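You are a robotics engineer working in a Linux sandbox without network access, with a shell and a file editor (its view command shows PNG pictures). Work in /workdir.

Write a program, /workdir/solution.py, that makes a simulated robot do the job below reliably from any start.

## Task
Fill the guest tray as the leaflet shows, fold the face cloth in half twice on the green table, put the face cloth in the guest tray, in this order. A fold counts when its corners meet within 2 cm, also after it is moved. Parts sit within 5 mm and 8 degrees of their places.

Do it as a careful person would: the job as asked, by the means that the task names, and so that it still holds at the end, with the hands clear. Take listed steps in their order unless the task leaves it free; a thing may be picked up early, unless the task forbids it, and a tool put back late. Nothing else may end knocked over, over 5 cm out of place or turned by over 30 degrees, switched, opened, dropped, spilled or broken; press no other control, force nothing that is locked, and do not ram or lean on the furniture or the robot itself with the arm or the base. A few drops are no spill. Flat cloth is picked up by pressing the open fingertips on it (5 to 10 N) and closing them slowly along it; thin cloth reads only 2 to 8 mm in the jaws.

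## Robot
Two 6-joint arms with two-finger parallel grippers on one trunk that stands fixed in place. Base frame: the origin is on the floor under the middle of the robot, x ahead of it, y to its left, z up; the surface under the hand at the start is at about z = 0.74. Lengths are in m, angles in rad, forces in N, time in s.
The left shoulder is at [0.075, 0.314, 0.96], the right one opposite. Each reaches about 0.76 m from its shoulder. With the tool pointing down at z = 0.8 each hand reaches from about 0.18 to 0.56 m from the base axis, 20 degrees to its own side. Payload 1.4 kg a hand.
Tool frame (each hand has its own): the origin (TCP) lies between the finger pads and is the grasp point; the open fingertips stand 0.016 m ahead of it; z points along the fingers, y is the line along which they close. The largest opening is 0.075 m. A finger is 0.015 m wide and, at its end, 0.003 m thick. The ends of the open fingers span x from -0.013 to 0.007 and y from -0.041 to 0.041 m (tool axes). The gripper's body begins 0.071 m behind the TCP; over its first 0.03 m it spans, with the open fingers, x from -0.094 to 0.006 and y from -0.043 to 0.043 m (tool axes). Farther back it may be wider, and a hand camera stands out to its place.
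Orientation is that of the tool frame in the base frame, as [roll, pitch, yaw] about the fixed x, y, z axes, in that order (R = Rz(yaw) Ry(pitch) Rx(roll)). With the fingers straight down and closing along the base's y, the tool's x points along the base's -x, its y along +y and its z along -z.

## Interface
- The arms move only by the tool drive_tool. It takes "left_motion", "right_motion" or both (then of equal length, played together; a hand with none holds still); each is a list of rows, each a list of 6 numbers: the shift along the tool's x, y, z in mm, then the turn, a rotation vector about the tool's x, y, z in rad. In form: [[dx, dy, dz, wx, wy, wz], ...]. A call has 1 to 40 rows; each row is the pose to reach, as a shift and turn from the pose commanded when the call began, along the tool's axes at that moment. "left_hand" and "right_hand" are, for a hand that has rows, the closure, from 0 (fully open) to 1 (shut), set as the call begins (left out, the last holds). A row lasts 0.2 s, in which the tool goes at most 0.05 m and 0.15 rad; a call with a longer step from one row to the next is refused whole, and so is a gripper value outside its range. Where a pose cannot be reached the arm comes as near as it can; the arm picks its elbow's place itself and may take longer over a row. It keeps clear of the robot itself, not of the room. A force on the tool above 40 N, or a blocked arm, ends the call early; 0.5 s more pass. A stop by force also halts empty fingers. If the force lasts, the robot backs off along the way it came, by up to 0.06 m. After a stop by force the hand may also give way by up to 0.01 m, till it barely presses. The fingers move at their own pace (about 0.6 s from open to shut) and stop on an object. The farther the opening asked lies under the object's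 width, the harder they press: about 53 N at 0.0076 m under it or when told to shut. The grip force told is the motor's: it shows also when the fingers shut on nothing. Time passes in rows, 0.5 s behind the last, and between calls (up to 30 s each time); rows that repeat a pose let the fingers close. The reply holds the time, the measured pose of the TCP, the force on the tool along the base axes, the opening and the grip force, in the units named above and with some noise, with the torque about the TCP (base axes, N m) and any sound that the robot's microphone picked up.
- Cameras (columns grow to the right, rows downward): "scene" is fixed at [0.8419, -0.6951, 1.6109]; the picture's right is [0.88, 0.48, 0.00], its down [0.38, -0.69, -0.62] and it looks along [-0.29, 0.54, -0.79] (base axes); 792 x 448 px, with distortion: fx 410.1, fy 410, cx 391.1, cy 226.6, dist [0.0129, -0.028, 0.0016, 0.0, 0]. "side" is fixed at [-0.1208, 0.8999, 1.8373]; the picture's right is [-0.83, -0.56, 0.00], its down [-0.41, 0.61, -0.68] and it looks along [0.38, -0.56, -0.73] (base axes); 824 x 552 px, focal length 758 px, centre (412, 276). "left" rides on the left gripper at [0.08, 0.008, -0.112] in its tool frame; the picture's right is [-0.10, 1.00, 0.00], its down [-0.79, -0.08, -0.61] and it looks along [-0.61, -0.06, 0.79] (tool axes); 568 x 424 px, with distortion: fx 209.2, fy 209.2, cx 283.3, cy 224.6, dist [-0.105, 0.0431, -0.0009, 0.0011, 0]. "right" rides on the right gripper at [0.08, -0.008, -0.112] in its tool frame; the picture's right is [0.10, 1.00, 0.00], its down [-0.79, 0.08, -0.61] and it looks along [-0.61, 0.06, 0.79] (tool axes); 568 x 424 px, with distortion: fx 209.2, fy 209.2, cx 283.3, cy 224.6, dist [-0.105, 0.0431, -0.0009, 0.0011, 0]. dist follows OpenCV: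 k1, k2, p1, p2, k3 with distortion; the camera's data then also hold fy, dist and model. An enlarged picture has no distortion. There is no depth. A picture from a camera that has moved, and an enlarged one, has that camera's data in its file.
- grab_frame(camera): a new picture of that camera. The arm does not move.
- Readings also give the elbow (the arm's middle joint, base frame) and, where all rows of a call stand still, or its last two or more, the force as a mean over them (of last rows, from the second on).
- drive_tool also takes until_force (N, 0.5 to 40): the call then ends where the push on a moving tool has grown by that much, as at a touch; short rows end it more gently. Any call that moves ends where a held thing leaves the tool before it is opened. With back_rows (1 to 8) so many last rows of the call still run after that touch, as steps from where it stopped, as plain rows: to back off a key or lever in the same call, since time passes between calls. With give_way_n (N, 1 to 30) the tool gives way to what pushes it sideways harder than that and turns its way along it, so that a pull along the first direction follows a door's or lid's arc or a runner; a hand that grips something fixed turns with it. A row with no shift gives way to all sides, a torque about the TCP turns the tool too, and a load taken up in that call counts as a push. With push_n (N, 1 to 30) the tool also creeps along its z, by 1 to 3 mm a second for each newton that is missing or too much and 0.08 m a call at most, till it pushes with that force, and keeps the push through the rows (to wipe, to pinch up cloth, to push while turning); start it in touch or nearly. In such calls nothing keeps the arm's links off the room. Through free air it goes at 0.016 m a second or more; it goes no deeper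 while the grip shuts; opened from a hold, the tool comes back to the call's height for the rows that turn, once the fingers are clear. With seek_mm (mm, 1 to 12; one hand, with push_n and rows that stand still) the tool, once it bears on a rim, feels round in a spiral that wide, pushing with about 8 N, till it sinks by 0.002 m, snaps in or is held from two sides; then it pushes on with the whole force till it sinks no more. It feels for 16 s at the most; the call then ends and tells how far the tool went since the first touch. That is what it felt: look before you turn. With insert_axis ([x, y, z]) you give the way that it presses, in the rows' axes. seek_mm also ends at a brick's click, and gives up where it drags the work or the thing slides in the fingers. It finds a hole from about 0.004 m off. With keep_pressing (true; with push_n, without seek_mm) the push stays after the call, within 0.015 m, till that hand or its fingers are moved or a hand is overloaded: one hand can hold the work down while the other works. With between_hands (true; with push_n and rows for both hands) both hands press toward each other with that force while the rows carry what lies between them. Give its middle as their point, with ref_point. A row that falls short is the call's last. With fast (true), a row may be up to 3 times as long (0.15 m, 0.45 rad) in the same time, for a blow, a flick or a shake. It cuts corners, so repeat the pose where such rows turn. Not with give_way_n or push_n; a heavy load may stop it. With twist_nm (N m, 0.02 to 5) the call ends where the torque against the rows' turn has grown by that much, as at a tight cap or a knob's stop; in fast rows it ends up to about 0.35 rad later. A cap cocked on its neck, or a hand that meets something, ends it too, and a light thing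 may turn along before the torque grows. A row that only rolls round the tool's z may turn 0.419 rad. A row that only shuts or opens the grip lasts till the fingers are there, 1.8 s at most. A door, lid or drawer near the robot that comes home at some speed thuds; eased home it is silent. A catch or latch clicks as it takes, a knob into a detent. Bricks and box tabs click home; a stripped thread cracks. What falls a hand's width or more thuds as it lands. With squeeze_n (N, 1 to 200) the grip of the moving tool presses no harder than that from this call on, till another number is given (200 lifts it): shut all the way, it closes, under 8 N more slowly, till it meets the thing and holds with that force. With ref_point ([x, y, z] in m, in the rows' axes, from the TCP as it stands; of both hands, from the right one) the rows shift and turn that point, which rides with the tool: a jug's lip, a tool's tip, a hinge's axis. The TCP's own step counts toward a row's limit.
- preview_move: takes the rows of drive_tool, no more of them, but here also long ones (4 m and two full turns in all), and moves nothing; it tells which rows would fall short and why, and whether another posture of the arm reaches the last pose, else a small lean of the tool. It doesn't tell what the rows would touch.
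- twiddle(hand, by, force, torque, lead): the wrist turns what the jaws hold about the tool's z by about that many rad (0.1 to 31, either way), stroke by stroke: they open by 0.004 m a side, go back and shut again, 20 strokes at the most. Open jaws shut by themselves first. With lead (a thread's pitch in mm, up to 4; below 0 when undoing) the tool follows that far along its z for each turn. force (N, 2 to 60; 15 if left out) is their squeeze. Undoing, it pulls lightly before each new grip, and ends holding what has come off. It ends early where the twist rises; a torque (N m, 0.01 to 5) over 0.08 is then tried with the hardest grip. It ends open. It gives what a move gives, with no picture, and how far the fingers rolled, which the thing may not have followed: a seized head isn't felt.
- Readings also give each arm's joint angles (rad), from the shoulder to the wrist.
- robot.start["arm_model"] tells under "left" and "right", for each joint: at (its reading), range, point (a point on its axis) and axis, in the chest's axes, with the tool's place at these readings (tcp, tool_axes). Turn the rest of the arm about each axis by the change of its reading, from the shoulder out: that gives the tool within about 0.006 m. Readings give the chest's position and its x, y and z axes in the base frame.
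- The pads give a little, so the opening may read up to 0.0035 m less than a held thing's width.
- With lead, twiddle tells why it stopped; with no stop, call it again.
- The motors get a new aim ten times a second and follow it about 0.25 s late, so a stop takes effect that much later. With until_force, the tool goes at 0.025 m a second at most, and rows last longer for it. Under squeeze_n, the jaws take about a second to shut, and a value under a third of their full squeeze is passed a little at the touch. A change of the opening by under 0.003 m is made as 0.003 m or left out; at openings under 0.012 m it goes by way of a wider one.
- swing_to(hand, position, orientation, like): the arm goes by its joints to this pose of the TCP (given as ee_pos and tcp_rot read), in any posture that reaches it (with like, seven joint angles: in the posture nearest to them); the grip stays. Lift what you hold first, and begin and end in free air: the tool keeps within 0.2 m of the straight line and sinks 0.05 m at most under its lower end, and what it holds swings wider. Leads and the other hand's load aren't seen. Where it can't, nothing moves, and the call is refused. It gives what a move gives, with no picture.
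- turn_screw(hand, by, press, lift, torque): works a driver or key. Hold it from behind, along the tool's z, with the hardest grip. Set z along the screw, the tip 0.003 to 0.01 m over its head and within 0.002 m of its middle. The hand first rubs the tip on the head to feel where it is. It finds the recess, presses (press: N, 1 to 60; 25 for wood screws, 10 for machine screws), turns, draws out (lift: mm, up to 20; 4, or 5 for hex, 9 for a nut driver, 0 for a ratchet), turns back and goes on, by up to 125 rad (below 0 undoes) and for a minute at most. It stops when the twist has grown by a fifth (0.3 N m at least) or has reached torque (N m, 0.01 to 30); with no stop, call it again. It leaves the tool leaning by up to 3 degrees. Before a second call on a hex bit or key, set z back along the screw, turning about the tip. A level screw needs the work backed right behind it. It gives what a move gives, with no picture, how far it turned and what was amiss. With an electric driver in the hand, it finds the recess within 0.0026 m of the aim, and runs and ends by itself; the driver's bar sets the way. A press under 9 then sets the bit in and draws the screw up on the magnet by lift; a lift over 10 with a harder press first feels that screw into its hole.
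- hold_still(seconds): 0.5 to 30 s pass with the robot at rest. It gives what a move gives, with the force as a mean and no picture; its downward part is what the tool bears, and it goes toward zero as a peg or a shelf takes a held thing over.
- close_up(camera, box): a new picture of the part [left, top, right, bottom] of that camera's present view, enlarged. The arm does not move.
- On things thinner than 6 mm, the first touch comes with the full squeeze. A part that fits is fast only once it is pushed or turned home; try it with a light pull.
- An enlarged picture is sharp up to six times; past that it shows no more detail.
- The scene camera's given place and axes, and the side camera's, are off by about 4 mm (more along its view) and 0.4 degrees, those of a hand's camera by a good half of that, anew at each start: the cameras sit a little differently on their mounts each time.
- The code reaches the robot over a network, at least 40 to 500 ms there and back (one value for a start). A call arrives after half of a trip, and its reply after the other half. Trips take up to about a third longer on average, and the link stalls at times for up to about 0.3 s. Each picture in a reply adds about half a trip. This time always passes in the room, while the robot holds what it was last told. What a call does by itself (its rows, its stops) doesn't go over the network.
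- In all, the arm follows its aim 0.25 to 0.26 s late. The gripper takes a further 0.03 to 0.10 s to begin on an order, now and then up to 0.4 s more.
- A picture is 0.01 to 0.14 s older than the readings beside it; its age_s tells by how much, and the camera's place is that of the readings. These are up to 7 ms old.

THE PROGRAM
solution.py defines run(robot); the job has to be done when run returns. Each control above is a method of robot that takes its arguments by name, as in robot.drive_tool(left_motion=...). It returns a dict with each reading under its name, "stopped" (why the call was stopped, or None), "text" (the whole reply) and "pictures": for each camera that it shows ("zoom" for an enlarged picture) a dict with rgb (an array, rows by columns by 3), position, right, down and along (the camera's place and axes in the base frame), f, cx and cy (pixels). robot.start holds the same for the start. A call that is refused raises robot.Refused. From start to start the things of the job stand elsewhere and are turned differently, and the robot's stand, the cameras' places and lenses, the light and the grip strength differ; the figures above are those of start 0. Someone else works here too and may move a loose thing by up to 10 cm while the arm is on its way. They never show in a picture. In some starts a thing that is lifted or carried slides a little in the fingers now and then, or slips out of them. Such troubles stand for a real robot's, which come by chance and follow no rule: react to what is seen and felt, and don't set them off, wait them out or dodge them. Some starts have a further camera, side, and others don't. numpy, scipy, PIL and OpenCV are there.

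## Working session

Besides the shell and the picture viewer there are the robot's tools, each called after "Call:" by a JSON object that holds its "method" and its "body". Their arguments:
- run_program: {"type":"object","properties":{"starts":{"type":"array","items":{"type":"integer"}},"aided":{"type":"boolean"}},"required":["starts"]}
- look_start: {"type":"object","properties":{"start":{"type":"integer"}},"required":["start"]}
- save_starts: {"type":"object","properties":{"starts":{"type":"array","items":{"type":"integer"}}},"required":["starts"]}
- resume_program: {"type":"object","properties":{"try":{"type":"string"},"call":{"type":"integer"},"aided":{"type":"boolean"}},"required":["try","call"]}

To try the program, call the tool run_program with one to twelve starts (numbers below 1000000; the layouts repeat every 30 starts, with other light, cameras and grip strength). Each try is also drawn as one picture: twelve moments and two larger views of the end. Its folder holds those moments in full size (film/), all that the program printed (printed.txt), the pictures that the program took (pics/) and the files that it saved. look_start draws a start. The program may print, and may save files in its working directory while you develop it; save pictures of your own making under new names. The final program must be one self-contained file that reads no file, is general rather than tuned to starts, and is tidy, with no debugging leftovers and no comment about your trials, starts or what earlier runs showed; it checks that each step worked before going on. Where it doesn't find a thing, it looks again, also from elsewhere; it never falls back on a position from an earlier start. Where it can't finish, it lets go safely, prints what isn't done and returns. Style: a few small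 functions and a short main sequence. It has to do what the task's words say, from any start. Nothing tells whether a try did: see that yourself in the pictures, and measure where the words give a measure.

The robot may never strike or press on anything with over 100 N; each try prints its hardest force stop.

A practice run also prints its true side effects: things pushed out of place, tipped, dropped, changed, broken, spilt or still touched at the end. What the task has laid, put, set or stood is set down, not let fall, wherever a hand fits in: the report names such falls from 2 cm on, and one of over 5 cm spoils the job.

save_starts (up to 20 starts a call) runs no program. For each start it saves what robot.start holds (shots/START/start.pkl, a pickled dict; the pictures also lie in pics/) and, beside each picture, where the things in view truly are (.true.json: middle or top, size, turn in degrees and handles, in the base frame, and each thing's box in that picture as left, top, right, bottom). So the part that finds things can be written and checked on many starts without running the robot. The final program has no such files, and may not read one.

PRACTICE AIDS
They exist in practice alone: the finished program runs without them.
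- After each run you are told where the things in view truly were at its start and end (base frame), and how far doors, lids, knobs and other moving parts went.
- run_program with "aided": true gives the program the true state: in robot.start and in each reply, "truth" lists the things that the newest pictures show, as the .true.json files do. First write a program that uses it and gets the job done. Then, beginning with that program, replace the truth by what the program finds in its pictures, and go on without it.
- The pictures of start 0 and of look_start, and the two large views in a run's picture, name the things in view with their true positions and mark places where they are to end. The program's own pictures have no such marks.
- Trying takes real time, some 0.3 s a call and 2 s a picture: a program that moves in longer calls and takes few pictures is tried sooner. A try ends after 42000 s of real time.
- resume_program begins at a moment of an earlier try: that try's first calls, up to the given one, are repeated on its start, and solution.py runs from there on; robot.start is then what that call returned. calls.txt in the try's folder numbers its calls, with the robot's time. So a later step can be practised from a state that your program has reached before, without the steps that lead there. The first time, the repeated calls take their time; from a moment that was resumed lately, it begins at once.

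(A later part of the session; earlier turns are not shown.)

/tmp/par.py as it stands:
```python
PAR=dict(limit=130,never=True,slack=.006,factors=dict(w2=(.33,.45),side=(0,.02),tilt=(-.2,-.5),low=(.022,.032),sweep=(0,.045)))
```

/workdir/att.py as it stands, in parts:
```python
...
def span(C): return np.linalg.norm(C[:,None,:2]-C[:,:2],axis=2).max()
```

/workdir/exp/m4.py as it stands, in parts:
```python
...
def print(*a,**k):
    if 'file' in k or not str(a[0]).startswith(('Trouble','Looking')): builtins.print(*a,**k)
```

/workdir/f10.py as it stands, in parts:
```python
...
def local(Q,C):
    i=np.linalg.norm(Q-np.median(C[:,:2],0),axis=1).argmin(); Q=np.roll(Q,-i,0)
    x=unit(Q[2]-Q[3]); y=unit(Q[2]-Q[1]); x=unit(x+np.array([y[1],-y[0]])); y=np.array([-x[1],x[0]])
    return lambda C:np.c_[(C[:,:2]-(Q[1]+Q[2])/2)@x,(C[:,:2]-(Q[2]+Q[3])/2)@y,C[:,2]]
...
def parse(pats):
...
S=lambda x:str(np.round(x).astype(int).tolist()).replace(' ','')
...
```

View /workdir/v/s.png

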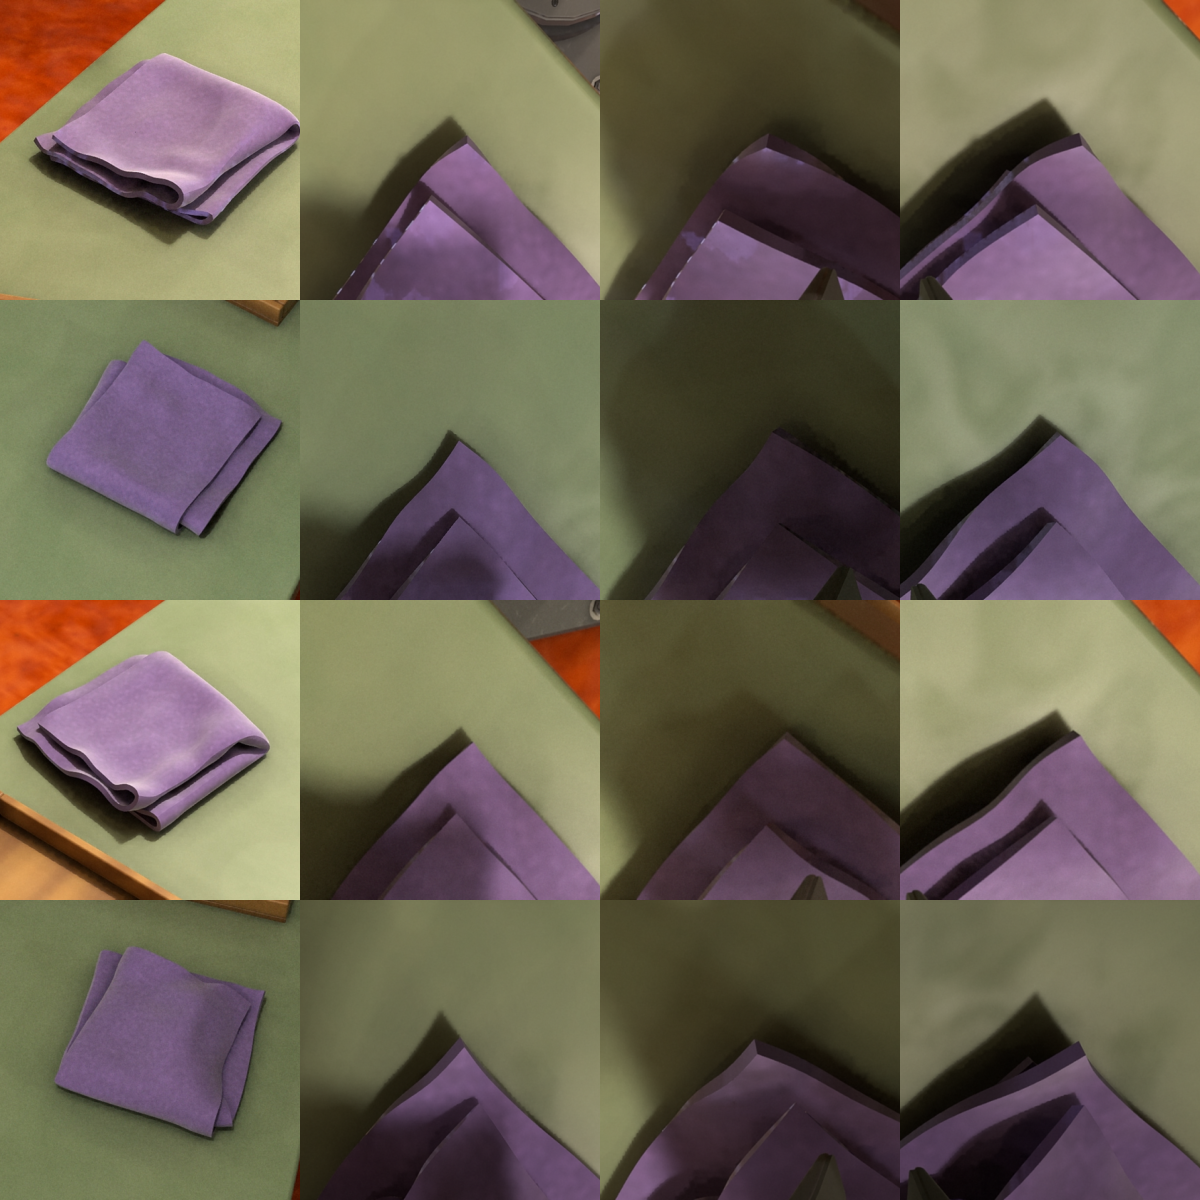

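```bash
cd /workdir && cat > f13.py <<'E'
from f10 import *
E=[]
for a in parse('066_* 068_*'):
    if len(a.get('C0',[])) and len(a.get('lower',[]))==2:
        F=a['F1']; D=a['C0']; top=D[-1]
        # offset of the measuring frame from the corner seen on top
        k=min((0,1),key=lambda k:-F[k,2]-(1e-3*-F[k,:2].sum())); o=top[:2]-F[k,:2]
        e=a['lower'][1]-o-F[1-k,:2]; E.append(e)
        print(a['id'],'L1-L2',S(F[1-k]-F[k]),'pred err',S(e),'z',S(D[:,2]),'gap2',a['scoop'][2:3],'P',a.get('FOLD2') is not None and round(span(a['FOLD2']))) if np.linalg.norm(e)>6 or span(F[:2])>13 or 'FOLD2' in a and span(a['FOLD2'])>30 else 0
E=np.array(E); print(len(E),np.median(E,0),1.48*np.median(abs(E-np.median(E,0)),0))
print(sorted(a['scoop'][2] for a in parse('066_* 068_*') if len(a['scoop'])>2))
for a in parse('059_* 061_* 062_* 064_* 065_* 066_* 068_*'):
    if 'FOLD2' in a and span(a['FOLD2'])>33 and len(a['Q'])>1: print(a['id'],S(local(a['Q'][1],a['FOLD2'])(a['FOLD2'])),S(a['F1'][2]-a['F1'][3]),a['scoop'][2:3], round(span(a['C2'])) if len(a.get('C2',[])) else '')
E
python3 f13.py
```

```text
066_30 c463 L1-L2 [-5,0,-17] pred err [-6,-1] z [22,5,17] gap2 [6.5] P 16
066_30 c916 L1-L2 [16,7,-11] pred err [-9,-2] z [16] gap2 [9.5] P 17
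066_30 c1373 L1-L2 [1,-3,-14] pred err [-10,-1] z [19] gap2 [7.0] P 10
066_30 c1595 L1-L2 [1,6,-12] pred err [-6,-4] z [22,19] gap2 [8.5] P 21
066_31 c337 L1-L2 [-4,5,-13] pred err [4,-6] z [18,2] gap2 [6.1] P 12
066_31 c518 L1-L2 [-5,5,-10] pred err [-6,-3] z [16,7,12] gap2 [6.5] P 18
066_31 c1132 L1-L2 [3,6,-3] pred err [-7,-3] z [11] gap2 [10.8] P 15
066_31 c1435 L1-L2 [-6,0,-5] pred err [-17,-3] z [9] gap2 [7.2] P 41
066_31 c1712 L1-L2 [-5,1,-15] pred err [-10,-3] z [21,6,17,6] gap2 [12.2] P 12
066_33 c372 L1-L2 [-8,1,-14] pred err [1,9] z [21,7,17] gap2 [] P False
066_33 c534 L1-L2 [2,3,-10] pred err [-10,-2] z [19,15] gap2 [6.5] P 37
066_33 c951 L1-L2 [-3,-3,-18] pred err [-6,4] z [7,22] gap2 [7.2] P 15
066_33 c1143 L1-L2 [2,0,-6] pred err [-10,0] z [11] gap2 [10.1] P 14
066_33 c1939 L1-L2 [-4,2,-5] pred err [-17,-3] z [10] gap2 [7.9] P 27
066_42 c644 L1-L2 [-7,4,-4] pred err [7,-1] z [8,7] gap2 [] P False
066_42 c798 L1-L2 [-4,2,-5] pred err [-8,-1] z [19,9,14,14] gap2 [7.5] P 9
066_42 c1224 L1-L2 [3,0,-5] pred err [-40,2] z [12,24] gap2 [] P False
066_42 c1763 L1-L2 [-7,-6,-12] pred err [-6,6] z [7,18,7] gap2 [9.9] P 13
066_43 c863 L1-L2 [-4,-2,-16] pred err [-11,-4] z [11,23,26] gap2 [11.2] P 17
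066_43 c1113 L1-L2 [-6,5,-2] pred err [-23,-3] z [9,8,13] gap2 [7.7] P 46
066_43 c1319 L1-L2 [-6,-1,-9] pred err [-7,-2] z [15,6,6] gap2 [6.5] P 11
066_43 c1615 L1-L2 [-2,-3,-6] pred err [-4,9] z [12,3] gap2 [] P False
068_35 c329 L1-L2 [2,3,-7] pred err [-7,-2] z [17] gap2 [12.1] P 26
068_35 c533 L1-L2 [-11,4,-8] pred err [9,-8] z [19,12] gap2 [9.2] P 15
068_35 c2074 L1-L2 [14,5,0] pred err [-9,-3] z [5] gap2 [8.1] P 29
068_37 c640 L1-L2 [2,8,-4] pred err [-6,-7] z [8] gap2 [8.1] P 18
068_37 c1454 L1-L2 [-7,3,-16] pred err [-9,-2] z [5,21,16] gap2 [7.3] P 14
068_37 c2093 L1-L2 [-8,8,-9] pred err [6,-3] z [3,6,10,16] gap2 [11.1] P 14
068_37 c2446 L1-L2 [-19,7,-13] pred err [1,-5] z [18,6,14] gap2 [7.5] P 20
068_41 c1513 L1-L2 [4,0,-7] pred err [-12,-2] z [17,8] gap2 [8.6] P 17
068_41 c2035 L1-L2 [-5,3,-5] pred err [-9,-1] z [10] gap2 [10.5] P 15
068_41 c2501 L1-L2 [-1,5,-7] pred err [-7,-2] z [13] gap2 [10.8] P 11
068_44 c731 L1-L2 [-2,0,-11] pred err [-8,-1] z [8,16] gap2 [7.8] P 14
068_44 c1150 L1-L2 [-15,-1,-6] pred err [11,3] z [4] gap2 [6.1] P 23
068_44 c1342 L1-L2 [-2,2,-7] pred err [-11,-3] z [16,5,11] gap2 [6.7] P 15
068_44 c2039 L1-L2 [-7,2,-8] pred err [-6,-2] z [12,18,15,22] gap2 [8.6] P 13
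068_44 c2383 L1-L2 [4,7,-9] pred err [-4,-5] z [19,14] gap2 [6.9] P 11
068_46 c260 L1-L2 [-4,8,-5] pred err [7,-11] z [16,7,12] gap2 [8.5] P 17
068_46 c623 L1-L2 [4,5,-14] pred err [-1,-2] z [19,16] gap2 [6.5] P 36
068_46 c1113 L1-L2 [18,3,0] pred err [-7,0] z [4] gap2 [10.9] P 38
068_46 c1377 L1-L2 [-4,3,-7] pred err [4,-8] z [20,7,15,13] gap2 [8.2] P 20
068_46 c2266 L1-L2 [-10,6,-15] pred err [0,-2] z [17,8,22] gap2 [8.2] P 52
068_50 c1073 L1-L2 [-8,-1,-19] pred err [8,1] z [19,5] gap2 [10.4] P 19
068_52 c350 L1-L2 [-6,7,-5] pred err [7,-6] z [15,12,4] gap2 [6.5] P 16
068_52 c669 L1-L2 [9,2,-19] pred err [-9,1] z [25,22] gap2 [5.4] P 62
068_52 c2249 L1-L2 [3,3,-13] pred err [-7,0] z [19,15] gap2 [9.2] P 20
068_52 c2549 L1-L2 [0,2,-12] pred err [-8,-2] z [16,11] gap2 [6.5] P 17
068_58 c243 L1-L2 [-21,-6,-1] pred err [6,6] z [9,18] gap2 [12.3] P 30
068_58 c447 L1-L2 [-10,6,-12] pred err [8,-10] z [10,19,6] gap2 [9.7] P 13
068_58 c988 L1-L2 [-14,5,-15] pred err [0,0] z [8,19] gap2 [7.7] P 14
068_58 c1563 L1-L2 [21,2,-10] pred err [-7,1] z [15,9] gap2 [7.7] P 26
068_58 c2211 L1-L2 [-5,4,-7] pred err [1,-7] z [15,20,7] gap2 [8.4] P 13
86 [-3.4 -1.5] [6.1 2.2]
[5.4, 5.9, 6.1, 6.1, 6.3, 6.3, 6.5, 6.5, 6.5, 6.5, 6.5, 6.5, 6.5, 6.5, 6.5, 6.5, 6.7, 6.7, 6.8, 6.8, 6.9, 7.0, 7.0, 7.2, 7.2, 7.3, 7.5, 7.5, 7.7, 7.7, 7.7, 7.8, 7.9, 7.9, 8.1, 8.1, 8.1, 8.1, 8.1, 8.2, 8.2, 8.4, 8.5, 8.5, 8.6, 8.6, 8.6, 8.7, 8.8, 9.2, 9.2, 9.3, 9.5, 9.7, 9.9, 10.1, 10.1, 10.2, 10.2, 10.4, 10.5, 10.5, 10.8, 10.8, 10.8, 10.8, 10.9, 10.9, 11.1, 11.2, 11.2, 11.2, 11.4, 11.7, 11.7, 11.9, 12.1, 12.2, 12.3]
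059_21 c271 [[-143,-128,3],[-143,-135,10],[-113,-143,10],[-132,-151,38]] [-22,-14,0] [7.0] 
059_3 c544 [[-130,-136,3],[-143,-141,3],[-160,-156,12],[-130,-155,18]] [-27,-15,0] [9.2] 
061_28 c345 [[-144,-156,3],[-140,-164,6],[-129,-153,22],[-128,-126,21]] [-11,-14,2] [12.0] 40
061_8 c313 [[-131,-186,3],[-110,-185,26],[-118,-159,28],[-191,-69,0]] [-7,-19,2] [12.9] 
066_31 c1435 [[-128,-157,3],[-164,-154,3],[-151,-157,17],[-128,-133,22]] [-22,-5,0] [7.2] 
066_33 c534 [[-139,-149,5],[-140,-155,12],[-103,-154,21],[-139,-147,17]] [-10,-14,-3] [6.5] 
066_43 c1113 [[-143,-137,5],[-139,-143,6],[-107,-158,23],[-98,-131,48]] [-20,-9,2] [7.7] 
068_46 c623 [[-130,-141,3],[-133,-146,17],[-97,-140,20],[-121,-136,19]] [-17,-12,0] [6.5] 36
068_46 c1113 [[-137,-141,3],[-115,-135,3],[-134,-136,18],[-150,-149,7]] [14,8,5] [10.9] 20
068_46 c2266 [[-134,-140,3],[-124,-147,15],[-84,-126,14],[-127,-143,38]] [-5,-15,8] [8.2] 26
068_52 c669 [[-134,-144,3],[-145,-146,21],[-101,-103,13],[-135,-131,16]] [-13,-11,4] [5.4] 19
```

```bash
cd /workdir && wc -l src/*.py && cat src/fold.py
```

```text
    53 src/cam.py
   112 src/corners.py
   102 src/devhead.py
    63 src/edge0.py
   147 src/fit.py
   213 src/fold.py
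   188 src/handle.py
    83 src/kin.py
    61 src/main.py
   130 src/outline.py
   153 src/parts.py
   370 src/rig.py
   213 src/scene.py
   148 src/spread.py
   364 src/stow.py
    68 src/survey.py
   136 src/things.py
  2604 total


# --------------------------------------------------------- folding the cloth

LAY_DOUBLE = np.array([(-0.04, 0.32), (-0.04, 0.31), (-0.04, 0.3), (0, 0.28), (0.06, 0.26), (0.12, 0.228), (0.175, 0.18),
                       (0.205, 0.135), (0.13, 0.125), (0.08, 0.085), (0.065, 0.06), (0.03, 0.012)])
CARRY_HEIGHT = 0.21
TUNE = dict(drag=0.005, grab=0.06, w2=0.45, side=0, tilt=-0.2, low=0.022, sweep=0, squeeze=25, tilts=(0.19, 0.24, 0.33, 0.5, 0.6))


def lay_lower_half(scene, ways, place):
    """Lay down the lower half of the hanging cloth, anew if its hem is tucked under; gives its two corners."""
    for attempt in range(3):
        carry(scene, {arm: (way[13:5:-3] if attempt else way[:5]) + way[5:-1] + [way[-2]] * 2 for arm, way in ways.items()})
        with contextlib.suppress(Trouble):
            corners = [sight_corner(scene, arm, place + [0.02, side * SIDE / 2], [0, -side], [1, 0], 0.003, 0.75)
                       for arm, side in zip(scene.rig.arms, (1, -1))]
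            if abs(np.linalg.norm(corners[1] - corners[0]) - SIDE + 0.003) < 0.012:
                return corners
        log("RELAY")
    raise Trouble("the lower half of the cloth does not lie flat")


def fold_first(scene, square):
    """Lift the flat cloth by its near corners, lay its far half down, and bring the corners on to the other two."""
    rig, ends, place = scene.rig, square[[3, 0]], work_place(scene, 0.175)
    edge = unit(ends[1] - ends[0])
    plan = plan_laying(scene, ends, place, [LAY_DOUBLE] * 2)
    if not plan:
        raise Trouble("the cloth is out of reach")
    poses, shifts, ways = plan
    hover(scene, poses, NIP_GAP)
    errors = [sight_corner(scene, arm, end, SIDES[arm.side] * edge, leftwards(edge), 0.005) - end for arm, end in zip(rig.arms, ends)]
    if np.abs(errors).max() > 0.02:
        raise Trouble("the cloth is not where it was")
    held = nip(scene, {arm: shifted(poses[arm], 0.7 * error) for arm, error in zip(rig.arms, errors)}, shifts)
    ends = ends + 0.7 * np.array(errors)
    corners = lay_lower_half(scene, ways, place)
    along = unit(corners[1] - corners[0])
    swerve, goals = turn(2, angle_of(along) - angle_of(ends[1] - ends[0])), {}
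    for arm, corner, end in zip(rig.arms, corners, ends):
        # The upper layer is laid a little askew: it will run ahead on the inside of the second fold.
        log("lower", arm.side, corner)
        corner = corner + 0.01 * along
        goals[arm] = tips_at(corner + swerve[:2, :2] @ (held[arm] - end), 0, swerve @ poses[arm][1])
        log("goal", arm.side, end, held[arm], corner, tips(goals[arm]))
    set_down(scene, goals, leftwards(along), 0.01)


def scoop(scene, arm, poses, gaps):
    """Pinch up both layers of an edge: the hand tilts as it closes, so that the outer finger stays on the table."""
    hover(scene, {arm: poses[0]}, gaps[0])
    confirm_outline(scene, arm)
    sunk = touch_down(scene, {arm: poses[0]}, 8)[arm][0][2] - poses[0][0][2]
    for pose, gap in zip(poses[1:], gaps[1:]):
        with contextlib.suppress(Slip):
            scene.rig.play({arm: [pressing(arm, lifted(pose, sunk), 8 if gap else 6)] * 3}, {arm: gap}, NIP_SQUEEZE)
        log("scoop", arm.gap * 1000, (tips(arm.pose()) - tips(pose)) * 1000, DEV["last"][arm.side + "_wrist_force"])


def fold_second(scene, strip, left, right):
    """Turn the left end of the strip over on to its right end, in an arc that keeps it taut, and sweep its edge open."""
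    (arm, watcher), gaps = scene.rig.arms, (0.062, 0.042, 0.022, 0.0)
    along = unit(strip[:2].mean(0) - strip[2:].mean(0))
    across = leftwards(along)
    held, end = left + 0.079 * across + 0.0325 * along, right + 0.072 * across - 0.038 * along
    stages = [(held - along * max(gap, 0.01) / 2, 0, -tilt) for gap, tilt in zip(gaps, (0.07, 0.1, 0.195, 0.3))]
    stages += [(held + (end - held) * (1 - np.cos(angle)) / 2, 0.012 + 0.021 * angle / np.pi + 0.09 * np.sin(angle),
                np.interp(angle, (0.3, 2), (-0.3, 0.6))) for angle in np.linspace(0.1, np.pi, 15)]
    stages += [(end + 0.055 * along, 0.033, 0.35), (end + 0.055 * along, 0.1, 0.2)]
    way = tilted_way(stages, along, 1, 0.35)
    if not is_free(scene, {arm: way[:4] + [within_reach(arm, pose) for pose in way[4:]]}):
        raise Trouble("the cloth is out of reach")
    make_way(scene, watcher)
    travel(scene, watcher, watcher.solve(*reaching(watcher, strip[0] + [0.04, -0.34], 0.24, 1.0)), 1e-4)
    log("flip", *[np.linalg.norm(within_reach(arm, way[i])[1] - way[i][1]) * 0.707 for i in (4, -3, -2)])
    corner = sight_corner(scene, watcher, strip[0], across, -along, 0.006)
    scoop(scene, arm, way, gaps)
    carry(scene, {arm: [within_reach(arm, pose) for pose in way[4:-9]]}, 0.12)
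    slide = sight_corner(scene, watcher, strip[0], across, -along, 0.006) - corner
    log("slide2", slide)
    way = [within_reach(arm, shifted(pose, slide)) for pose in way[-9:]]
    carry(scene, {arm: way[:-2] + [way[-3]] * 2}, 0.12)
    scene.rig.settle(arm, way[-3][0], 0.003, weights=(1, 1, 0.3), rounds=2)
    dev_zoom(scene, "held")
    scene.rig.grip({arm: 0.04})
    scene.rig.follow({arm: way[-2:]}, 0.08)
    return slide


def folded_to(scene, depth, height, within=0.025):
    """The corners of the folded cloth, which has to be half as wide as the flat one, and so deep."""
    outline = see_cloth(scene, height)
    corners = quadrangle(outline)
    log("folded", corners, side_lengths(corners), shortfalls(outline, corners))
    if np.abs(side_lengths(corners) - [SIDE / 2, depth] * 2).max() > within or shortfalls(outline, corners).max() > within:
        raise Trouble("the fold is not neat")
    return corners


def meeting(corners, count, within):
    """Pass on corners of layers if enough of them are seen and they lie close enough together."""
    if len(corners) < count or span_of(corners) > within:
        raise Trouble("the corners of the cloth do not meet")
    return corners


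def fold_twice(scene, slack):
    """Spread the cloth and fold it, looking at its corners after each fold; gives the packet's and the layers' corners."""
    square = spread(scene)
    log("FLAT", dev_cloth())
    fold_first(scene, square)
    dev_parked_zoom(scene, "FOLD1")
    strip = folded_to(scene, SIDE, 0.006)
    DEV["note"] = "C1"
    left = meeting(layer_corners(scene, strip, 3, 0.008), 2, 0.0185 + slack)
    DEV["note"] = "C0"
    right = meeting(layer_corners(scene, strip, 0, 0.008), 1, 0.0185 + slack)
    right[:, :2] += fold_second(scene, strip, middle_of(left), middle_of(right))
    dev_parked_zoom(scene, "FOLD2")
    packet = folded_to(scene, SIDE / 2, 0.012)
    DEV["note"] = "C2"
    layers = meeting(layer_corners(scene, packet, 0, 0.014), 2, 0.0175 + slack)
    log("LAYERS", right, layers)
    return packet, meeting(np.r_[right, layers], 3, 0.0185 + slack)


def tilted_way(stages, along, side, lean):
    """The tool's poses for stages of spot, height and tilt, with the fingers closing along a direction."""
    across = leftwards(along)
    return [tips_at(spot, height, spin(at_level(across, 0.0) * tilt) @ hand_axes(angle_of(side * across), lean))
            for spot, height, tilt in stages]


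def ways_into_bay(scene, arm, pose, side, lean):
    """The rating and the poses of each way to lay the cloth, which hangs from its open edge, into the bay."""
    middle = scene.tray.world([*Tray.bay, 0])[:2]
    for quarter in np.arange(4) * np.pi / 2:
        along = turn(2, scene.tray.place.value[2] + quarter)[:2, 0]
        end = middle + (TUNE["grab"] - SIDE / 4 - TUNE["drag"] + 0.2 * TUNE["sweep"]) * along
        lay = zip((0.075, 0.075, 0.055, 0.025, 0), (0.6, 0.6, 1, 1, 0), (0.21, 0.12, 0.08, 0.045, TUNE["low"]), (-0.3, -0.3, -0.3, -0.25, 0))
        way = [tips_at(tips(pose) + 0.03 * unit(pose[1][:, 1] * [side, side, 0]) * -1, height, pose[1]) for height in (0.09, CARRY_HEIGHT)]
        way += tilted_way([(end + back * along + aside * TUNE["side"] * leftwards(along), height, min(tilt, TUNE["tilt"])) for back, aside, height, tilt in lay], along, side, lean)
        with contextlib.suppress(Trouble):
            way[:4] = [within_reach(arm, high) for high in way[:4]]
            if ease(arm, way[-1]) is not None and is_free(scene, {arm: [pose, *way]}):
                yield ease(arm, way[-1]) + 0.2 * way[-1][1][:, 1] @ pose[1][:, 1] - 0.2 * np.sin(quarter), way, along


def put_in_bay(scene, packet):
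    """Pinch the open edge of the folded cloth and lay it in the tray's bay."""
    arm, gaps = scene.rig.right, (OPENING, 0.058, 0.042, 0.028, 0.0)
    make_way(scene, arm)
    along = unit(packet[2:].mean(0) - packet[:2].mean(0))
    held = [1 - TUNE["w2"], TUNE["w2"]] @ packet[:2] + TUNE["grab"] * along
    stages = [(held - along * max(gap, 0.018) * np.cos(tilt) / 2, 0.007, -tilt) for gap, tilt in zip(gaps, TUNE["tilts"])]
    options = []
    for side, lean in itertools.product((1, -1), (0.05, -0.2, 0.28, -0.42, 0.5)):
        poses = tilted_way(stages, along, side, lean)
        if is_free(scene, {arm: [lifted(poses[0], HOVER), *poses]}):
            options += [(rating - lean ** 2, poses, side, lean) for rating, _, _ in ways_into_bay(scene, arm, poses[-1], side, lean)]
    if not options:
        raise Trouble("the cloth is out of reach")
    _, poses, side, lean = max(options, key=first)
    log("grab", side, lean)
    scoop(scene, arm, poses, gaps)
    pose, scene.cloth_at_tray = poses[-1], True
    for _ in range(3):
        _, way, along = max(ways_into_bay(scene, arm, pose, side, lean), key=first, default=[None] * 3)
        if not way:
            raise Trouble("the bay is out of reach")
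        carry(scene, {arm: way[:3]}, 0.1)
        dev_zoom(scene, "carried", 0.15)
        before = scene.tray.world(Tray.corners)
        scene.find_tray_again([scene.overview(), scene.rig.look(arm)])
        if np.abs(scene.tray.world(Tray.corners) - before).max() < 0.008:
            break
    carry(scene, {arm: way[3:] + way[-1:]}, 0.07)
    dev_zoom(scene, "held")
    if TUNE["sweep"]:
        scene.rig.follow({arm: [shifted(way[-1], -along * 0.01)] * 2}, gaps={arm: 0.035})
        scene.rig.follow({arm: [shifted(way[-1], -along * TUNE["sweep"])] * 2}, 0.05)
    else:
      for gap in (0.035, 0.055, OPENING):
        scene.rig.follow({arm: [shifted(way[-1], -along * (gap - 0.015) / 2)] * 2}, gaps={arm: gap})
    lift_off(scene, [arm])
    log("bay", along, scene.tray.place.value)
    return unit(leftwards(along) - along)


def check_in_bay(scene, way, layers, slack):
    """Make sure that the cloth lies inside the bay, and that its corners, which point this way, still meet."""
    packet = folded_to(scene, SIDE / 2, 0.018, 0.035)
    if np.abs(scene.tray.local(at_level(scene.outline, TABLE_Z))[:, :2] - Tray.bay).max() > 0.104:
        log("OUTSIDE", np.abs(scene.tray.local(at_level(scene.outline, TABLE_Z))[:, :2] - Tray.bay).max(0))
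    DEV["note"] = "C3"
    meeting(layer_corners(scene, packet, (packet @ way).argmax(), 0.02), 2, 0.018 + slack)


def clear_bay(scene):
    """If the cloth is in the bay, bring it back to the work place, high over the parts."""
    arm, outline = scene.rig.right, see_cloth(scene, 0.012)
    spots = scene.tray.world(at_level(Tray.bay + block((-0.05, -0.05), (0.05, 0.05), 0.025), 0.0))[:, :2]
    depths = [cv2.pointPolygonTest(outline.astype(np.float32), tuple(spot), True) for spot in spots]
    options = [(rating + 50 * depth, pose) for spot, depth in zip(spots, depths) if depth > max(0.01, max(depths) - 0.02)
               for across in ring(1, 8)[:4] for rating, pose in footings(scene, arm, spot, across, OPENING)]
    if options:
        pose = lifted(max(options, key=first)[1], Tray.floor + 0.008)
        hover(scene, {arm: pose}, OPENING)
        nip(scene, {arm: pose}, {arm: np.zeros(2)}, 14)
        carry(scene, {arm: [reaching(arm, tips(pose), height, heading_of(arm, pose)) for height in (0.1, 0.25, 0.38)]})
        let_go(scene)
        log("TAKEN", dev_cloth(), [dev_offset(scene, p) for p in scene.parts[2:]])
```

```bash
cd /workdir && cat src/main.py && cat m4.sh mk.sh && cat exp/m4.py && cat ed.py
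```

```text
# ------------------------------------------------------------------- the job

ATTEMPTS = 36


def look_over(rig):
    """Calibrate the robot and find all the things on the table."""
    table, tray, leaflet, shots = survey(rig)
    scene = Scene(rig, table, tray, leaflet)
    take_stock(scene, [scene.overview()] + [shots[i] for i in (1, 3, 8, 10, 16)])
    return scene


def do_job(scene, slack):
    """Do the steps in their order; a cloth that has come to the tray untidily is taken out and folded anew."""
    if scene.cloth_at_tray:
        clear_bay(scene)
        check_parts(scene)
        scene.cloth_at_tray = False
    fill_tray(scene)
    packet, layers = fold_twice(scene, slack)
    way = put_in_bay(scene, packet)
    dev_parked_zoom(scene, "LAID")
    check_in_bay(scene, way, layers, slack)
    dev_accept(scene)
    if not check_parts(scene):
        raise Trouble("a part has left its place")


def empty_hands(scene):
    """Set down whatever the hands hold, and lift them off the table."""
    if any(holding(arm) for arm in scene.rig.arms) or scene.loose():
        back_off(scene)
    for arm in filter(holding, scene.rig.arms):
        make_way(scene, arm)
        put_down(scene, arm, plan_relay(scene, arm, arm.load))
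    let_go(scene)


def run(robot):
    rig, scene = Rig(robot), None
    for attempt in range(ATTEMPTS):
        try:
            scene = scene or look_over(rig)
            do_job(scene, slack=0.004 * ramp(attempt, ATTEMPTS / 2, ATTEMPTS))
            print("Done: the tray is filled and the folded cloth lies in it.")
            break
        except (Trouble, ValueError, robot.Refused) as trouble:
            log("TROUBLE", trouble, "" if isinstance(trouble, Trouble) else traceback.format_exc())
            print(f"Trouble: {trouble}.")
            with contextlib.suppress(Trouble):
                if scene:
                    empty_hands(scene)
    else:
        undone = [part.name for part in (scene.parts if scene else make_parts()) if not part.stowed]
        print("Not done: not properly in the tray are the", ", ".join(undone + ["folded cloth"]))
    with contextlib.suppress(Trouble):
        if scene:
            make_way(scene)
#!/bin/bash
cd /workdir; echo "PAR=dict($1)" > /tmp/par.py; ./mk.sh /tmp/par.py exp/m4.py 2>&1 | grep -v "DUPLICATE def \(run\|do_job\|put_in_bay\)"
#!/bin/bash
# mk.sh exp/file.py : dev build
cd /workdir; (for f in $(cat src/ORDER); do cat src/$f.py; done; cat src/devhead.py; cat "$@") > solution.py; python3 -m py_compile solution.py; date
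grep -oE "^(def|class) \w+" solution.py | sort | uniq -d | sed 's/^/DUPLICATE /' >&2
job0,run0,put0=do_job,run,put_in_bay
def put_in_bay(scene,packet):
    for k,v in PAR.get('factors',{}).items(): TUNE[k]=v[DEV['rng'].integers(len(v))]
    log('FACTORS',{k:TUNE[k] for k in PAR.get('factors',{})}); dev_save(scene,f"packet{DEV['calls']}.pkl"); return put0(scene,packet)
def do_job(scene,slack):
    DEV['scene']=scene
    if time.time()-DEV['t0']>PAR['limit']*60: raise Enough
    job0(scene,slack+PAR.get('slack',0))
def run(robot):
    DEV['never']=PAR.get('never'); DEV['rng']=np.random.default_rng(int(abs(robot.start['pictures']['scene']['position'][0])*1e5))
    try: run0(Spy(robot))
    except Enough: pass
    except Exception: log(traceback.format_exc()); print(traceback.format_exc()[-300:])
    finally:
        DEV['shots']=[s for s in DEV['shots'] if str(s['note'] if isinstance(s,dict) else getattr(s,'note',''))[:2] in('C2','C3','he','FO','LA','ca','se')]
        scene=DEV.get('scene'); dump(scene and dict(table=scene.table.place.value,tray=scene.tray.place.value,leaflet=scene.leaflet.place.value))
import builtins
def print(*a,**k):
    if 'file' in k or not str(a[0]).startswith(('Trouble','Looking')): builtins.print(*a,**k)
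def sub(f,*pairs):
    s=open(f).read()
    for a,b in zip(pairs[::2],pairs[1::2]):
        if isinstance(a,tuple):
            i=s.index(a[0]); j=s.index(a[1],i) if a[1] else len(s); s=s[:i]+b+s[j:]
        else:
            assert s.count(a)==1,(f,a,s.count(a)); s=s.replace(a,b)
    open(f,'w').write(s)
```

```bash
cd /workdir && cat src/corners.py src/handle.py
```

```text
# ------------------------------------------------- the corners of the layers

GRAIN, STROKE = 0.0003, 20


def viewpoints(scene, arm, target, outward, heading, lean):
    """Postures that move a hand's camera, without turning it, round a ring from which it sees a point."""
    axes = hand_axes(heading, lean)
    eyes = target[:2] + 0.05 * outward + ring(1, 6) * [0.04, 0.085] @ turn(2, heading)[:2, :2].T
    eyes = at_level(eyes, TABLE_Z + max(0.06 + (axes @ (arm.eye[0] - TOE))[2], 0.18))
    right, down, along = ((target - eyes) @ axes @ arm.eye[1]).T
    in_view = (np.abs(right) < 0.95 * along) & (np.abs(down + 0.43 * along) < 0.32 * along)
    postures = [arm.solve(eye - axes @ arm.eye[0], axes, 0.06) for eye in eyes[in_view]]
    return [q for q in postures if q is not None and arm.leeway(q) > 0.006]


def shots_around(scene, target, outward):
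    """Close shots of a point from above and from outside."""
    options = []
    for arm, aside, lean in itertools.product(scene.rig.arms, np.arange(-8, 8) * np.pi / 8, np.arange(-6, 9) * 0.1):
        postures = viewpoints(scene, arm, target, outward, angle_of(-outward) + aside, lean)
        options.append((len(postures) - 0.3 * abs(aside) - lean ** 2 - arm.distance(target), arm, postures))
    for _, arm, postures in sorted(options, key=first, reverse=True):
        postures = [q for q in postures if scene.room(arm, q, OPENING).min() > 0.004]
        if len(postures) > 3:
            make_way(scene, arm)
            for q in postures:
                travel(scene, arm, q, OPENING)
                scene.rig.rest()
                yield scene.rig.look(arm, target + at_level(ring(0.04, 8), 0.0))
                dev_note(DEV["note"], (target[:2] + 0.012 * outward, -outward))
            return
    raise Trouble("a corner of the cloth cannot be looked at")


def stroke(angle, start, end):
    """A filter that averages over a stretch of the ray at this angle."""
    along, aside = np.moveaxis(np.stack(np.meshgrid(*[np.arange(-STROKE, STROKE + 1)] * 2), -1) @ turn(2, angle)[:2, :2], -1, 0)
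    weights = np.maximum(1 - np.abs(aside), 0) * (along >= start * STROKE) * (along <= end * STROKE)
    return weights / weights.sum()


def edge_starts(image, seen, angles):
    """For each angle and pixel, how clearly a sharp edge sets out from there; shadows have soft edges."""
    fine, coarse = [np.stack(np.gradient(cv2.GaussianBlur(image, (0, 0), blur), axis=(1, 0))) for blur in (0.8, 2.5)]
    sharp, soft = [np.einsum("iyxc,jyxc->yxij", fine, slopes).reshape(*seen.shape, 4) for slopes in (fine, coarse)]
    grain = 5 * np.median(sharp[seen] @ [1, 0, 0, 1]) + 1e-6
    for angle in angles:
        along, across = [np.outer(way, way).ravel() for way in turn(2, angle)[:2, :2].T.astype(np.float32)]
        edges = np.maximum(sharp @ (across - 2 * along) - 1.4 * np.maximum(soft @ across, 0), 0) ** 2 / (sharp @ across + 1e-6)
        edges = cv2.dilate((seen * edges / (edges + grain)).astype(np.float32), None)
        near, far, behind = [cv2.filter2D(edges, -1, stroke(angle, *stretch)) for stretch in ((0.1, 0.5), (0.5, 1), (-0.7, -0.2))]
        yield np.minimum(near, far) - 0.5 * behind


def corner_rays(shot, target, sides):
    """The rays to what looks like corners of the cloth with edges along these two ways, and how much it does."""
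    grid = target + at_level(np.stack(np.meshgrid(*[np.arange(-0.045, 0.045, GRAIN)] * 2), -1) @ sides, 0.0)
    pixels = shot.project(grid)
    seen = ndimage.minimum_filter(shot.open(pixels), 7)
    if not seen.any():
        return np.zeros((0, 3)), np.zeros(0)
    swerves = np.radians(np.arange(-35, 36, 7))
    starts = np.array(list(edge_starts(np.sqrt(sample(shot.smooth, pixels) + 4), seen, np.r_[swerves, swerves + np.pi / 2])))
    ones, others = np.split(starts, 2)
    square_or_sharper = np.maximum.accumulate(others).take(np.arange(len(swerves)) + 1, 0, mode="clip")
    inside = shot.colours(shot.project(grid + at_level(0.002 * sides.sum(0), 0.0)))
    cloth = ramp(cv2.blur(ramp(inside[..., 1] + 0.5 * inside[..., 0], 0.05, 0.2), (7, 7)), 0.1, 0.5)
    scores = np.minimum(ones, square_or_sharper).max(0) * cloth
    found = (scores == ndimage.maximum_filter(scores, 11)) & (scores > 0.2)
    return unit(grid[found] - shot.position), scores[found]


def crossings(shots, sightings, level):
    """The points near a level where well scored rays of several shots meet; each ray counts for one point."""
    rays, scores = map(np.concatenate, zip(*sightings))
    views = np.repeat(np.arange(len(shots)), [len(own) for own, _ in sightings])
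    across = np.eye(3) - rays[:, :, None] * rays[:, None]
    feet = np.einsum("nij,nj->ni", across, np.array([shot.position for shot in shots])[views])
    i, j = np.nonzero(views[:, None] < views)
    points = np.linalg.solve(across[i] + across[j], (feet[i] + feet[j])[..., None])[..., 0]
    points = points[np.abs(points[:, 2] - level) < 0.03]
    passes = np.exp(-0.5 * np.sum((np.einsum("nij,pj->pni", across, points) - feet) ** 2, -1) / 0.001 ** 2)
    while len(points):
        support = np.mean([(passes * scores)[:, views == view].max(1, initial=0) for view in range(len(shots))], 0)
        if support.max() < 0.3:
            return
        weights = passes[support.argmax()] * scores
        yield np.linalg.solve(np.tensordot(weights, across, 1), weights @ feet)
        scores = scores * (passes[support.argmax()] < 0.2)


def layer_corners(scene, corners, index, height):
    """The corners of the layers that show at one corner of the folded cloth, from the lowest up."""
    inward = unit(unit(corners[index - 1] - corners[index]) + unit(corners[index - 3] - corners[index]))
    sides = unit(np.array([inward - leftwards(inward), inward + leftwards(inward)]))
    target = at_level(corners[index] + 0.012 * inward, TABLE_Z + height)
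    shots = list(shots_around(scene, target, -inward))
    found = list(crossings(shots, [corner_rays(shot, target, sides) for shot in shots], target[2]))
    log(DEV["note"], len(shots), shots[0].arm.side, [(p * 1000).round(1) for p in found])
    return np.reshape(sorted(found, key=lambda point: point[2]), (-1, 3))


def span_of(points):
    """The largest level distance between two of the points."""
    return np.linalg.norm(points[:, None, :2] - points[:, :2], axis=2).max()


def middle_of(points):
    return (points.min(0) + points.max(0))[:2] / 2


# -------------------------------------------------------- handling the cloth

TOE = np.array([0.002, 0.0, TIP])
STIFFNESS = np.array([90, 90, 90, 18, 14, 14])
NIP_SQUEEZE, EMPTY, WIDEST_ROLL = 25, 0.0007, 1.8


def tips_at(spot, height, axes):
    """The tool's pose that has the fingertips at a height over a spot of the table."""
    return at_level(spot, TABLE_Z + height) - axes @ TOE, axes


def tips(pose):
    return pose[0] + pose[1] @ TOE


def shifted(pose, way):
    return pose[0] + at_level(way, 0.0), pose[1]


def within_reach(arm, pose):
    """The pose, leaned outwards or inwards about the fingertips as far as the arm needs to reach it."""
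    aside = turn(2, arm.bearing(tips(pose)))[:, 1]
    for lean in sorted(np.arange(-22, 43) * 0.04, key=abs):
        leaned = tips_at(tips(pose), tips(pose)[2] - TABLE_Z, spin(-lean * aside) @ pose[1])
        q = arm.solve(*leaned, 0.12)
        if q is not None and arm.leeway(q) > 0.003:
            return leaned
    raise Trouble("a pose is out of reach")


def reaching(arm, spot, height, heading, lean=0.0):
    """The tool's pose over a spot that comes nearest to a heading and an outward lean."""
    roll = np.clip(heading - arm.bearing(spot), -WIDEST_ROLL, WIDEST_ROLL)
    return within_reach(arm, tips_at(spot, height, hand_axes(arm.bearing(spot), lean, roll)))


def heading_of(arm, pose):
    """Where the hand's camera faces, as an angle near the arm's bearing."""
    return arm.bearing(pose[0]) + wrap(angle_of(pose[1][:, 1]) - np.pi / 2 - arm.bearing(pose[0]))


def footings(scene, arm, spot, across, gap):
    """The rating and the tool's pose for each way that the fingertips can stand level on a spot."""
    for way, lean in itertools.product((1, -1), (0.05, -0.2, 0.28, -0.42, 0.5, 0.7, 0.88)):
        pose = tips_at(spot, 0, hand_axes(angle_of(way * leftwards(across)), lean))
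        rating = ease(arm, pose, np.array([0.05, 0.05, 0.15, 0.05, 0.05, 0.05]))
        if rating is not None:
            rating -= lean ** 2 + crowding(scene, arm, lifted(pose, 0.003), None, gap)
            if rating > -np.inf:
                yield rating, pose


def is_free(scene, ways):
    """Whether the arms can go through equally many poses together and meet nothing but the table top."""
    ways = spaced({arm: [way[0], *way] for arm, way in ways.items()}, 0.05, 0.2)
    paths = {arm: [arm.solve(*pose, 0.01) for pose in way] for arm, way in ways.items()}
    if any(q is None for path in paths.values() for q in path):
        dev_why("reach", [[i for i, q in enumerate(path) if q is None] for path in paths.values()])
        return False
    for arm, path in paths.items():
        other = scene.rig.other(arm)
        for i, q in enumerate(path):
            room = scene.room(arm, q, 0.03, neighbour=other.bulk(paths[other][i] if other in paths else other.goal))
            room[0, 1] = np.inf
            if room.min() < 0:
                dev_why(arm.side, i, len(path), np.unravel_index(room.argmin(), room.shape), room.min())
                return False
    return True


def pressing(arm, pose, force):
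    """The posture to aim at for the fingertips to press down with a force at this pose."""
    q = arm.solve(*pose)
    if q is None:
        raise Trouble("a pose is out of reach")
    levers = jacobian(arm.side, q)
    lift = levers[2] + np.cross(levers[3:].T, pose[1] @ TOE)[:, 2]
    return np.clip(q - force * lift / STIFFNESS, *arm.limits.T)


def hover(scene, poses, gap):
    for arm, pose in poses.items():
        travel(scene, arm, arm.solve(*lifted(pose, HOVER)), max(gap, 1e-4))


def touch_down(scene, poses, force):
    """Press the hovering fingertips on the cloth at poses on the table; gives the poses at which they have met it."""
    rig = scene.rig
    rig.follow({arm: [lifted(pose, 0.03)] * 3 for arm, pose in poses.items()}, 0.07)
    for arm, pose in poses.items():
        rig.settle(arm, lifted(pose, 0.03)[0], 0.0025, weights=(1, 1, 0.2), rounds=2)
    rig.follow({arm: [lifted(arm.aim(), -0.03)] * 2 for arm in poses}, 0.06)
    poses = {arm: lifted(pose, arm.pose()[0][2] - pose[0][2] - 0.002) for arm, pose in poses.items()}
    rig.play({arm: [pressing(arm, pose, share * force) for share in (0.5, 1, 1)] for arm, pose in poses.items()})
    log("pressed", [((tips(pose) - TABLE_Z * UP) * 1000, (tips(arm.pose()) - tips(pose)) * 1000, DEV["last"][arm.side + "_wrist_force"]) for arm, pose in poses.items()])
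    return poses


def rub(scene, poses, shifts, force, rows, **grip):
    """Move pressing fingertips evenly along the table."""
    shares = [*np.linspace(0, 1, rows + 1)[1:], 1, 1]
    scene.rig.play({arm: [pressing(arm, shifted(pose, share * shifts[arm]), force) for share in shares]
                    for arm, pose in poses.items()}, **grip)
    return {arm: shifted(pose, shifts[arm]) for arm, pose in poses.items()}


def nip(scene, poses, shifts, force=6):
    """Pinch up the cloth, shifting the hands as they close for one finger to stay; gives the points that are held."""
    poses = touch_down(scene, poses, force)
    poses = rub(scene, poses, shifts, force, 4, gaps={arm: 0.0 for arm in poses}, squeeze=NIP_SQUEEZE)
    log("shut", [(arm.gap * 1000, (tips(arm.pose()) - tips(pose)) * 1000) for arm, pose in poses.items()])
    held = {arm: tips(arm.pose())[:2] for arm in poses}
    carry(scene, {arm: [lifted(pose, 0.005), lifted(pose, 0.025)] for arm, pose in poses.items()})
    return held


def carry(scene, ways, speed=0.14):
    """Move the hands that hold the cloth."""
    scene.rig.follow(ways, speed)
    if min(arm.gap for arm in ways) < EMPTY:
        raise Trouble("the cloth is not in the fingers")


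def lift_off(scene, arms):
    try:
        scene.rig.follow({arm: [lifted(arm.pose(), 0.015), reaching(arm, tips(arm.pose()), 0.09, heading_of(arm, arm.pose()))]
                          for arm in arms}, 0.1)
    except Trouble:
        scene.rig.swing({arm: arm.q - [0, 0.2, 0, 0, 0, 0] for arm in arms})


def release(scene, arms):
    scene.rig.grip({arm: 0.04 for arm in arms})
    lift_off(scene, arms)


def set_down(scene, poses, inward, height):
    """Bring pinched points down at poses on the table, drawing the cloth straight behind them, and let go."""
    carry(scene, {arm: [lifted(shifted(pose, 0.012 * inward), height + 0.035), *[lifted(pose, height + 0.014)] * 3]
                  for arm, pose in poses.items()}, 0.06)
    for arm, pose in poses.items():
        scene.rig.settle(arm, lifted(pose, height + 0.014)[0], 0.002, weights=(1, 1, 0.3))
    scene.rig.follow({arm: [lifted(arm.aim(), pose[0][2] + height - arm.pose()[0][2])] * 2 for arm, pose in poses.items()}, 0.05)
    log("set down", [(arm.pose()[0] - pose[0]) * 1000 for arm, pose in poses.items()])
    release(scene, poses)


def let_go(scene):
    """After a mishap, lower what the hands still hold of the cloth on to the work place and take them away."""
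    def holds(arm):
        return EMPTY < arm.gap < 0.028 and tips(arm.pose())[2] > TABLE_Z + 0.05
    for arm in sorted(scene.rig.arms[::-1], key=holds):
        spot, heading = tips(arm.pose()), heading_of(arm, arm.pose())
        with contextlib.suppress(Trouble):
            if holds(arm) and not holds(scene.rig.other(arm)):
                make_way(scene, arm)
                stages = [(0.1, spot[2] - TABLE_Z), *np.linspace((0.13, spot[2] - TABLE_Z), (0.18, 0.035), 5)]
                way = [reaching(arm, work_place(scene) + [ahead, 0], height, heading) for ahead, height in stages]
                while way and not is_free(scene, {arm: way}):
                    way.pop()
                scene.rig.follow({arm: [arm.aim(), *way]})
        with contextlib.suppress(Trouble):
            scene.rig.grip({arm: 0.045})
            if tips(arm.pose())[2] < TABLE_Z + 0.07:
                lift_off(scene, [arm])


def best_footing(scene, spot, across, gap, shift):
    """The arm and the tool's pose that are best for pressing on a spot and moving on from there."""
    options = [(rating, arm, pose) for arm in scene.rig.arms for rating, pose in footings(scene, arm, spot, across, gap)
               if is_free(scene, {arm: [pose, shifted(pose, shift), lifted(shifted(pose, shift), 0.03)]})]
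    if not options:
        raise Trouble("the cloth is out of reach")
    return max(options, key=first)[1:]


def smooth_out(scene, spot, way):
    """Hold the cloth down at a spot with one finger while the other strokes it the given way."""
    arm, pose = best_footing(scene, spot, way, OPENING, way * OPENING / 2)
    tilted = tips_at(spot, 0, spin(at_level(leftwards(way), 0.0) * -0.05) @ pose[1])
    hover(scene, {arm: tilted}, 0)
    poses = touch_down(scene, {arm: tilted}, 3)
    for gap in np.linspace(0, OPENING, 4)[1:]:
        poses = rub(scene, poses, {arm: way * OPENING / 6}, 3, 1, gaps={arm: gap})
    lift_off(scene, [arm])
```

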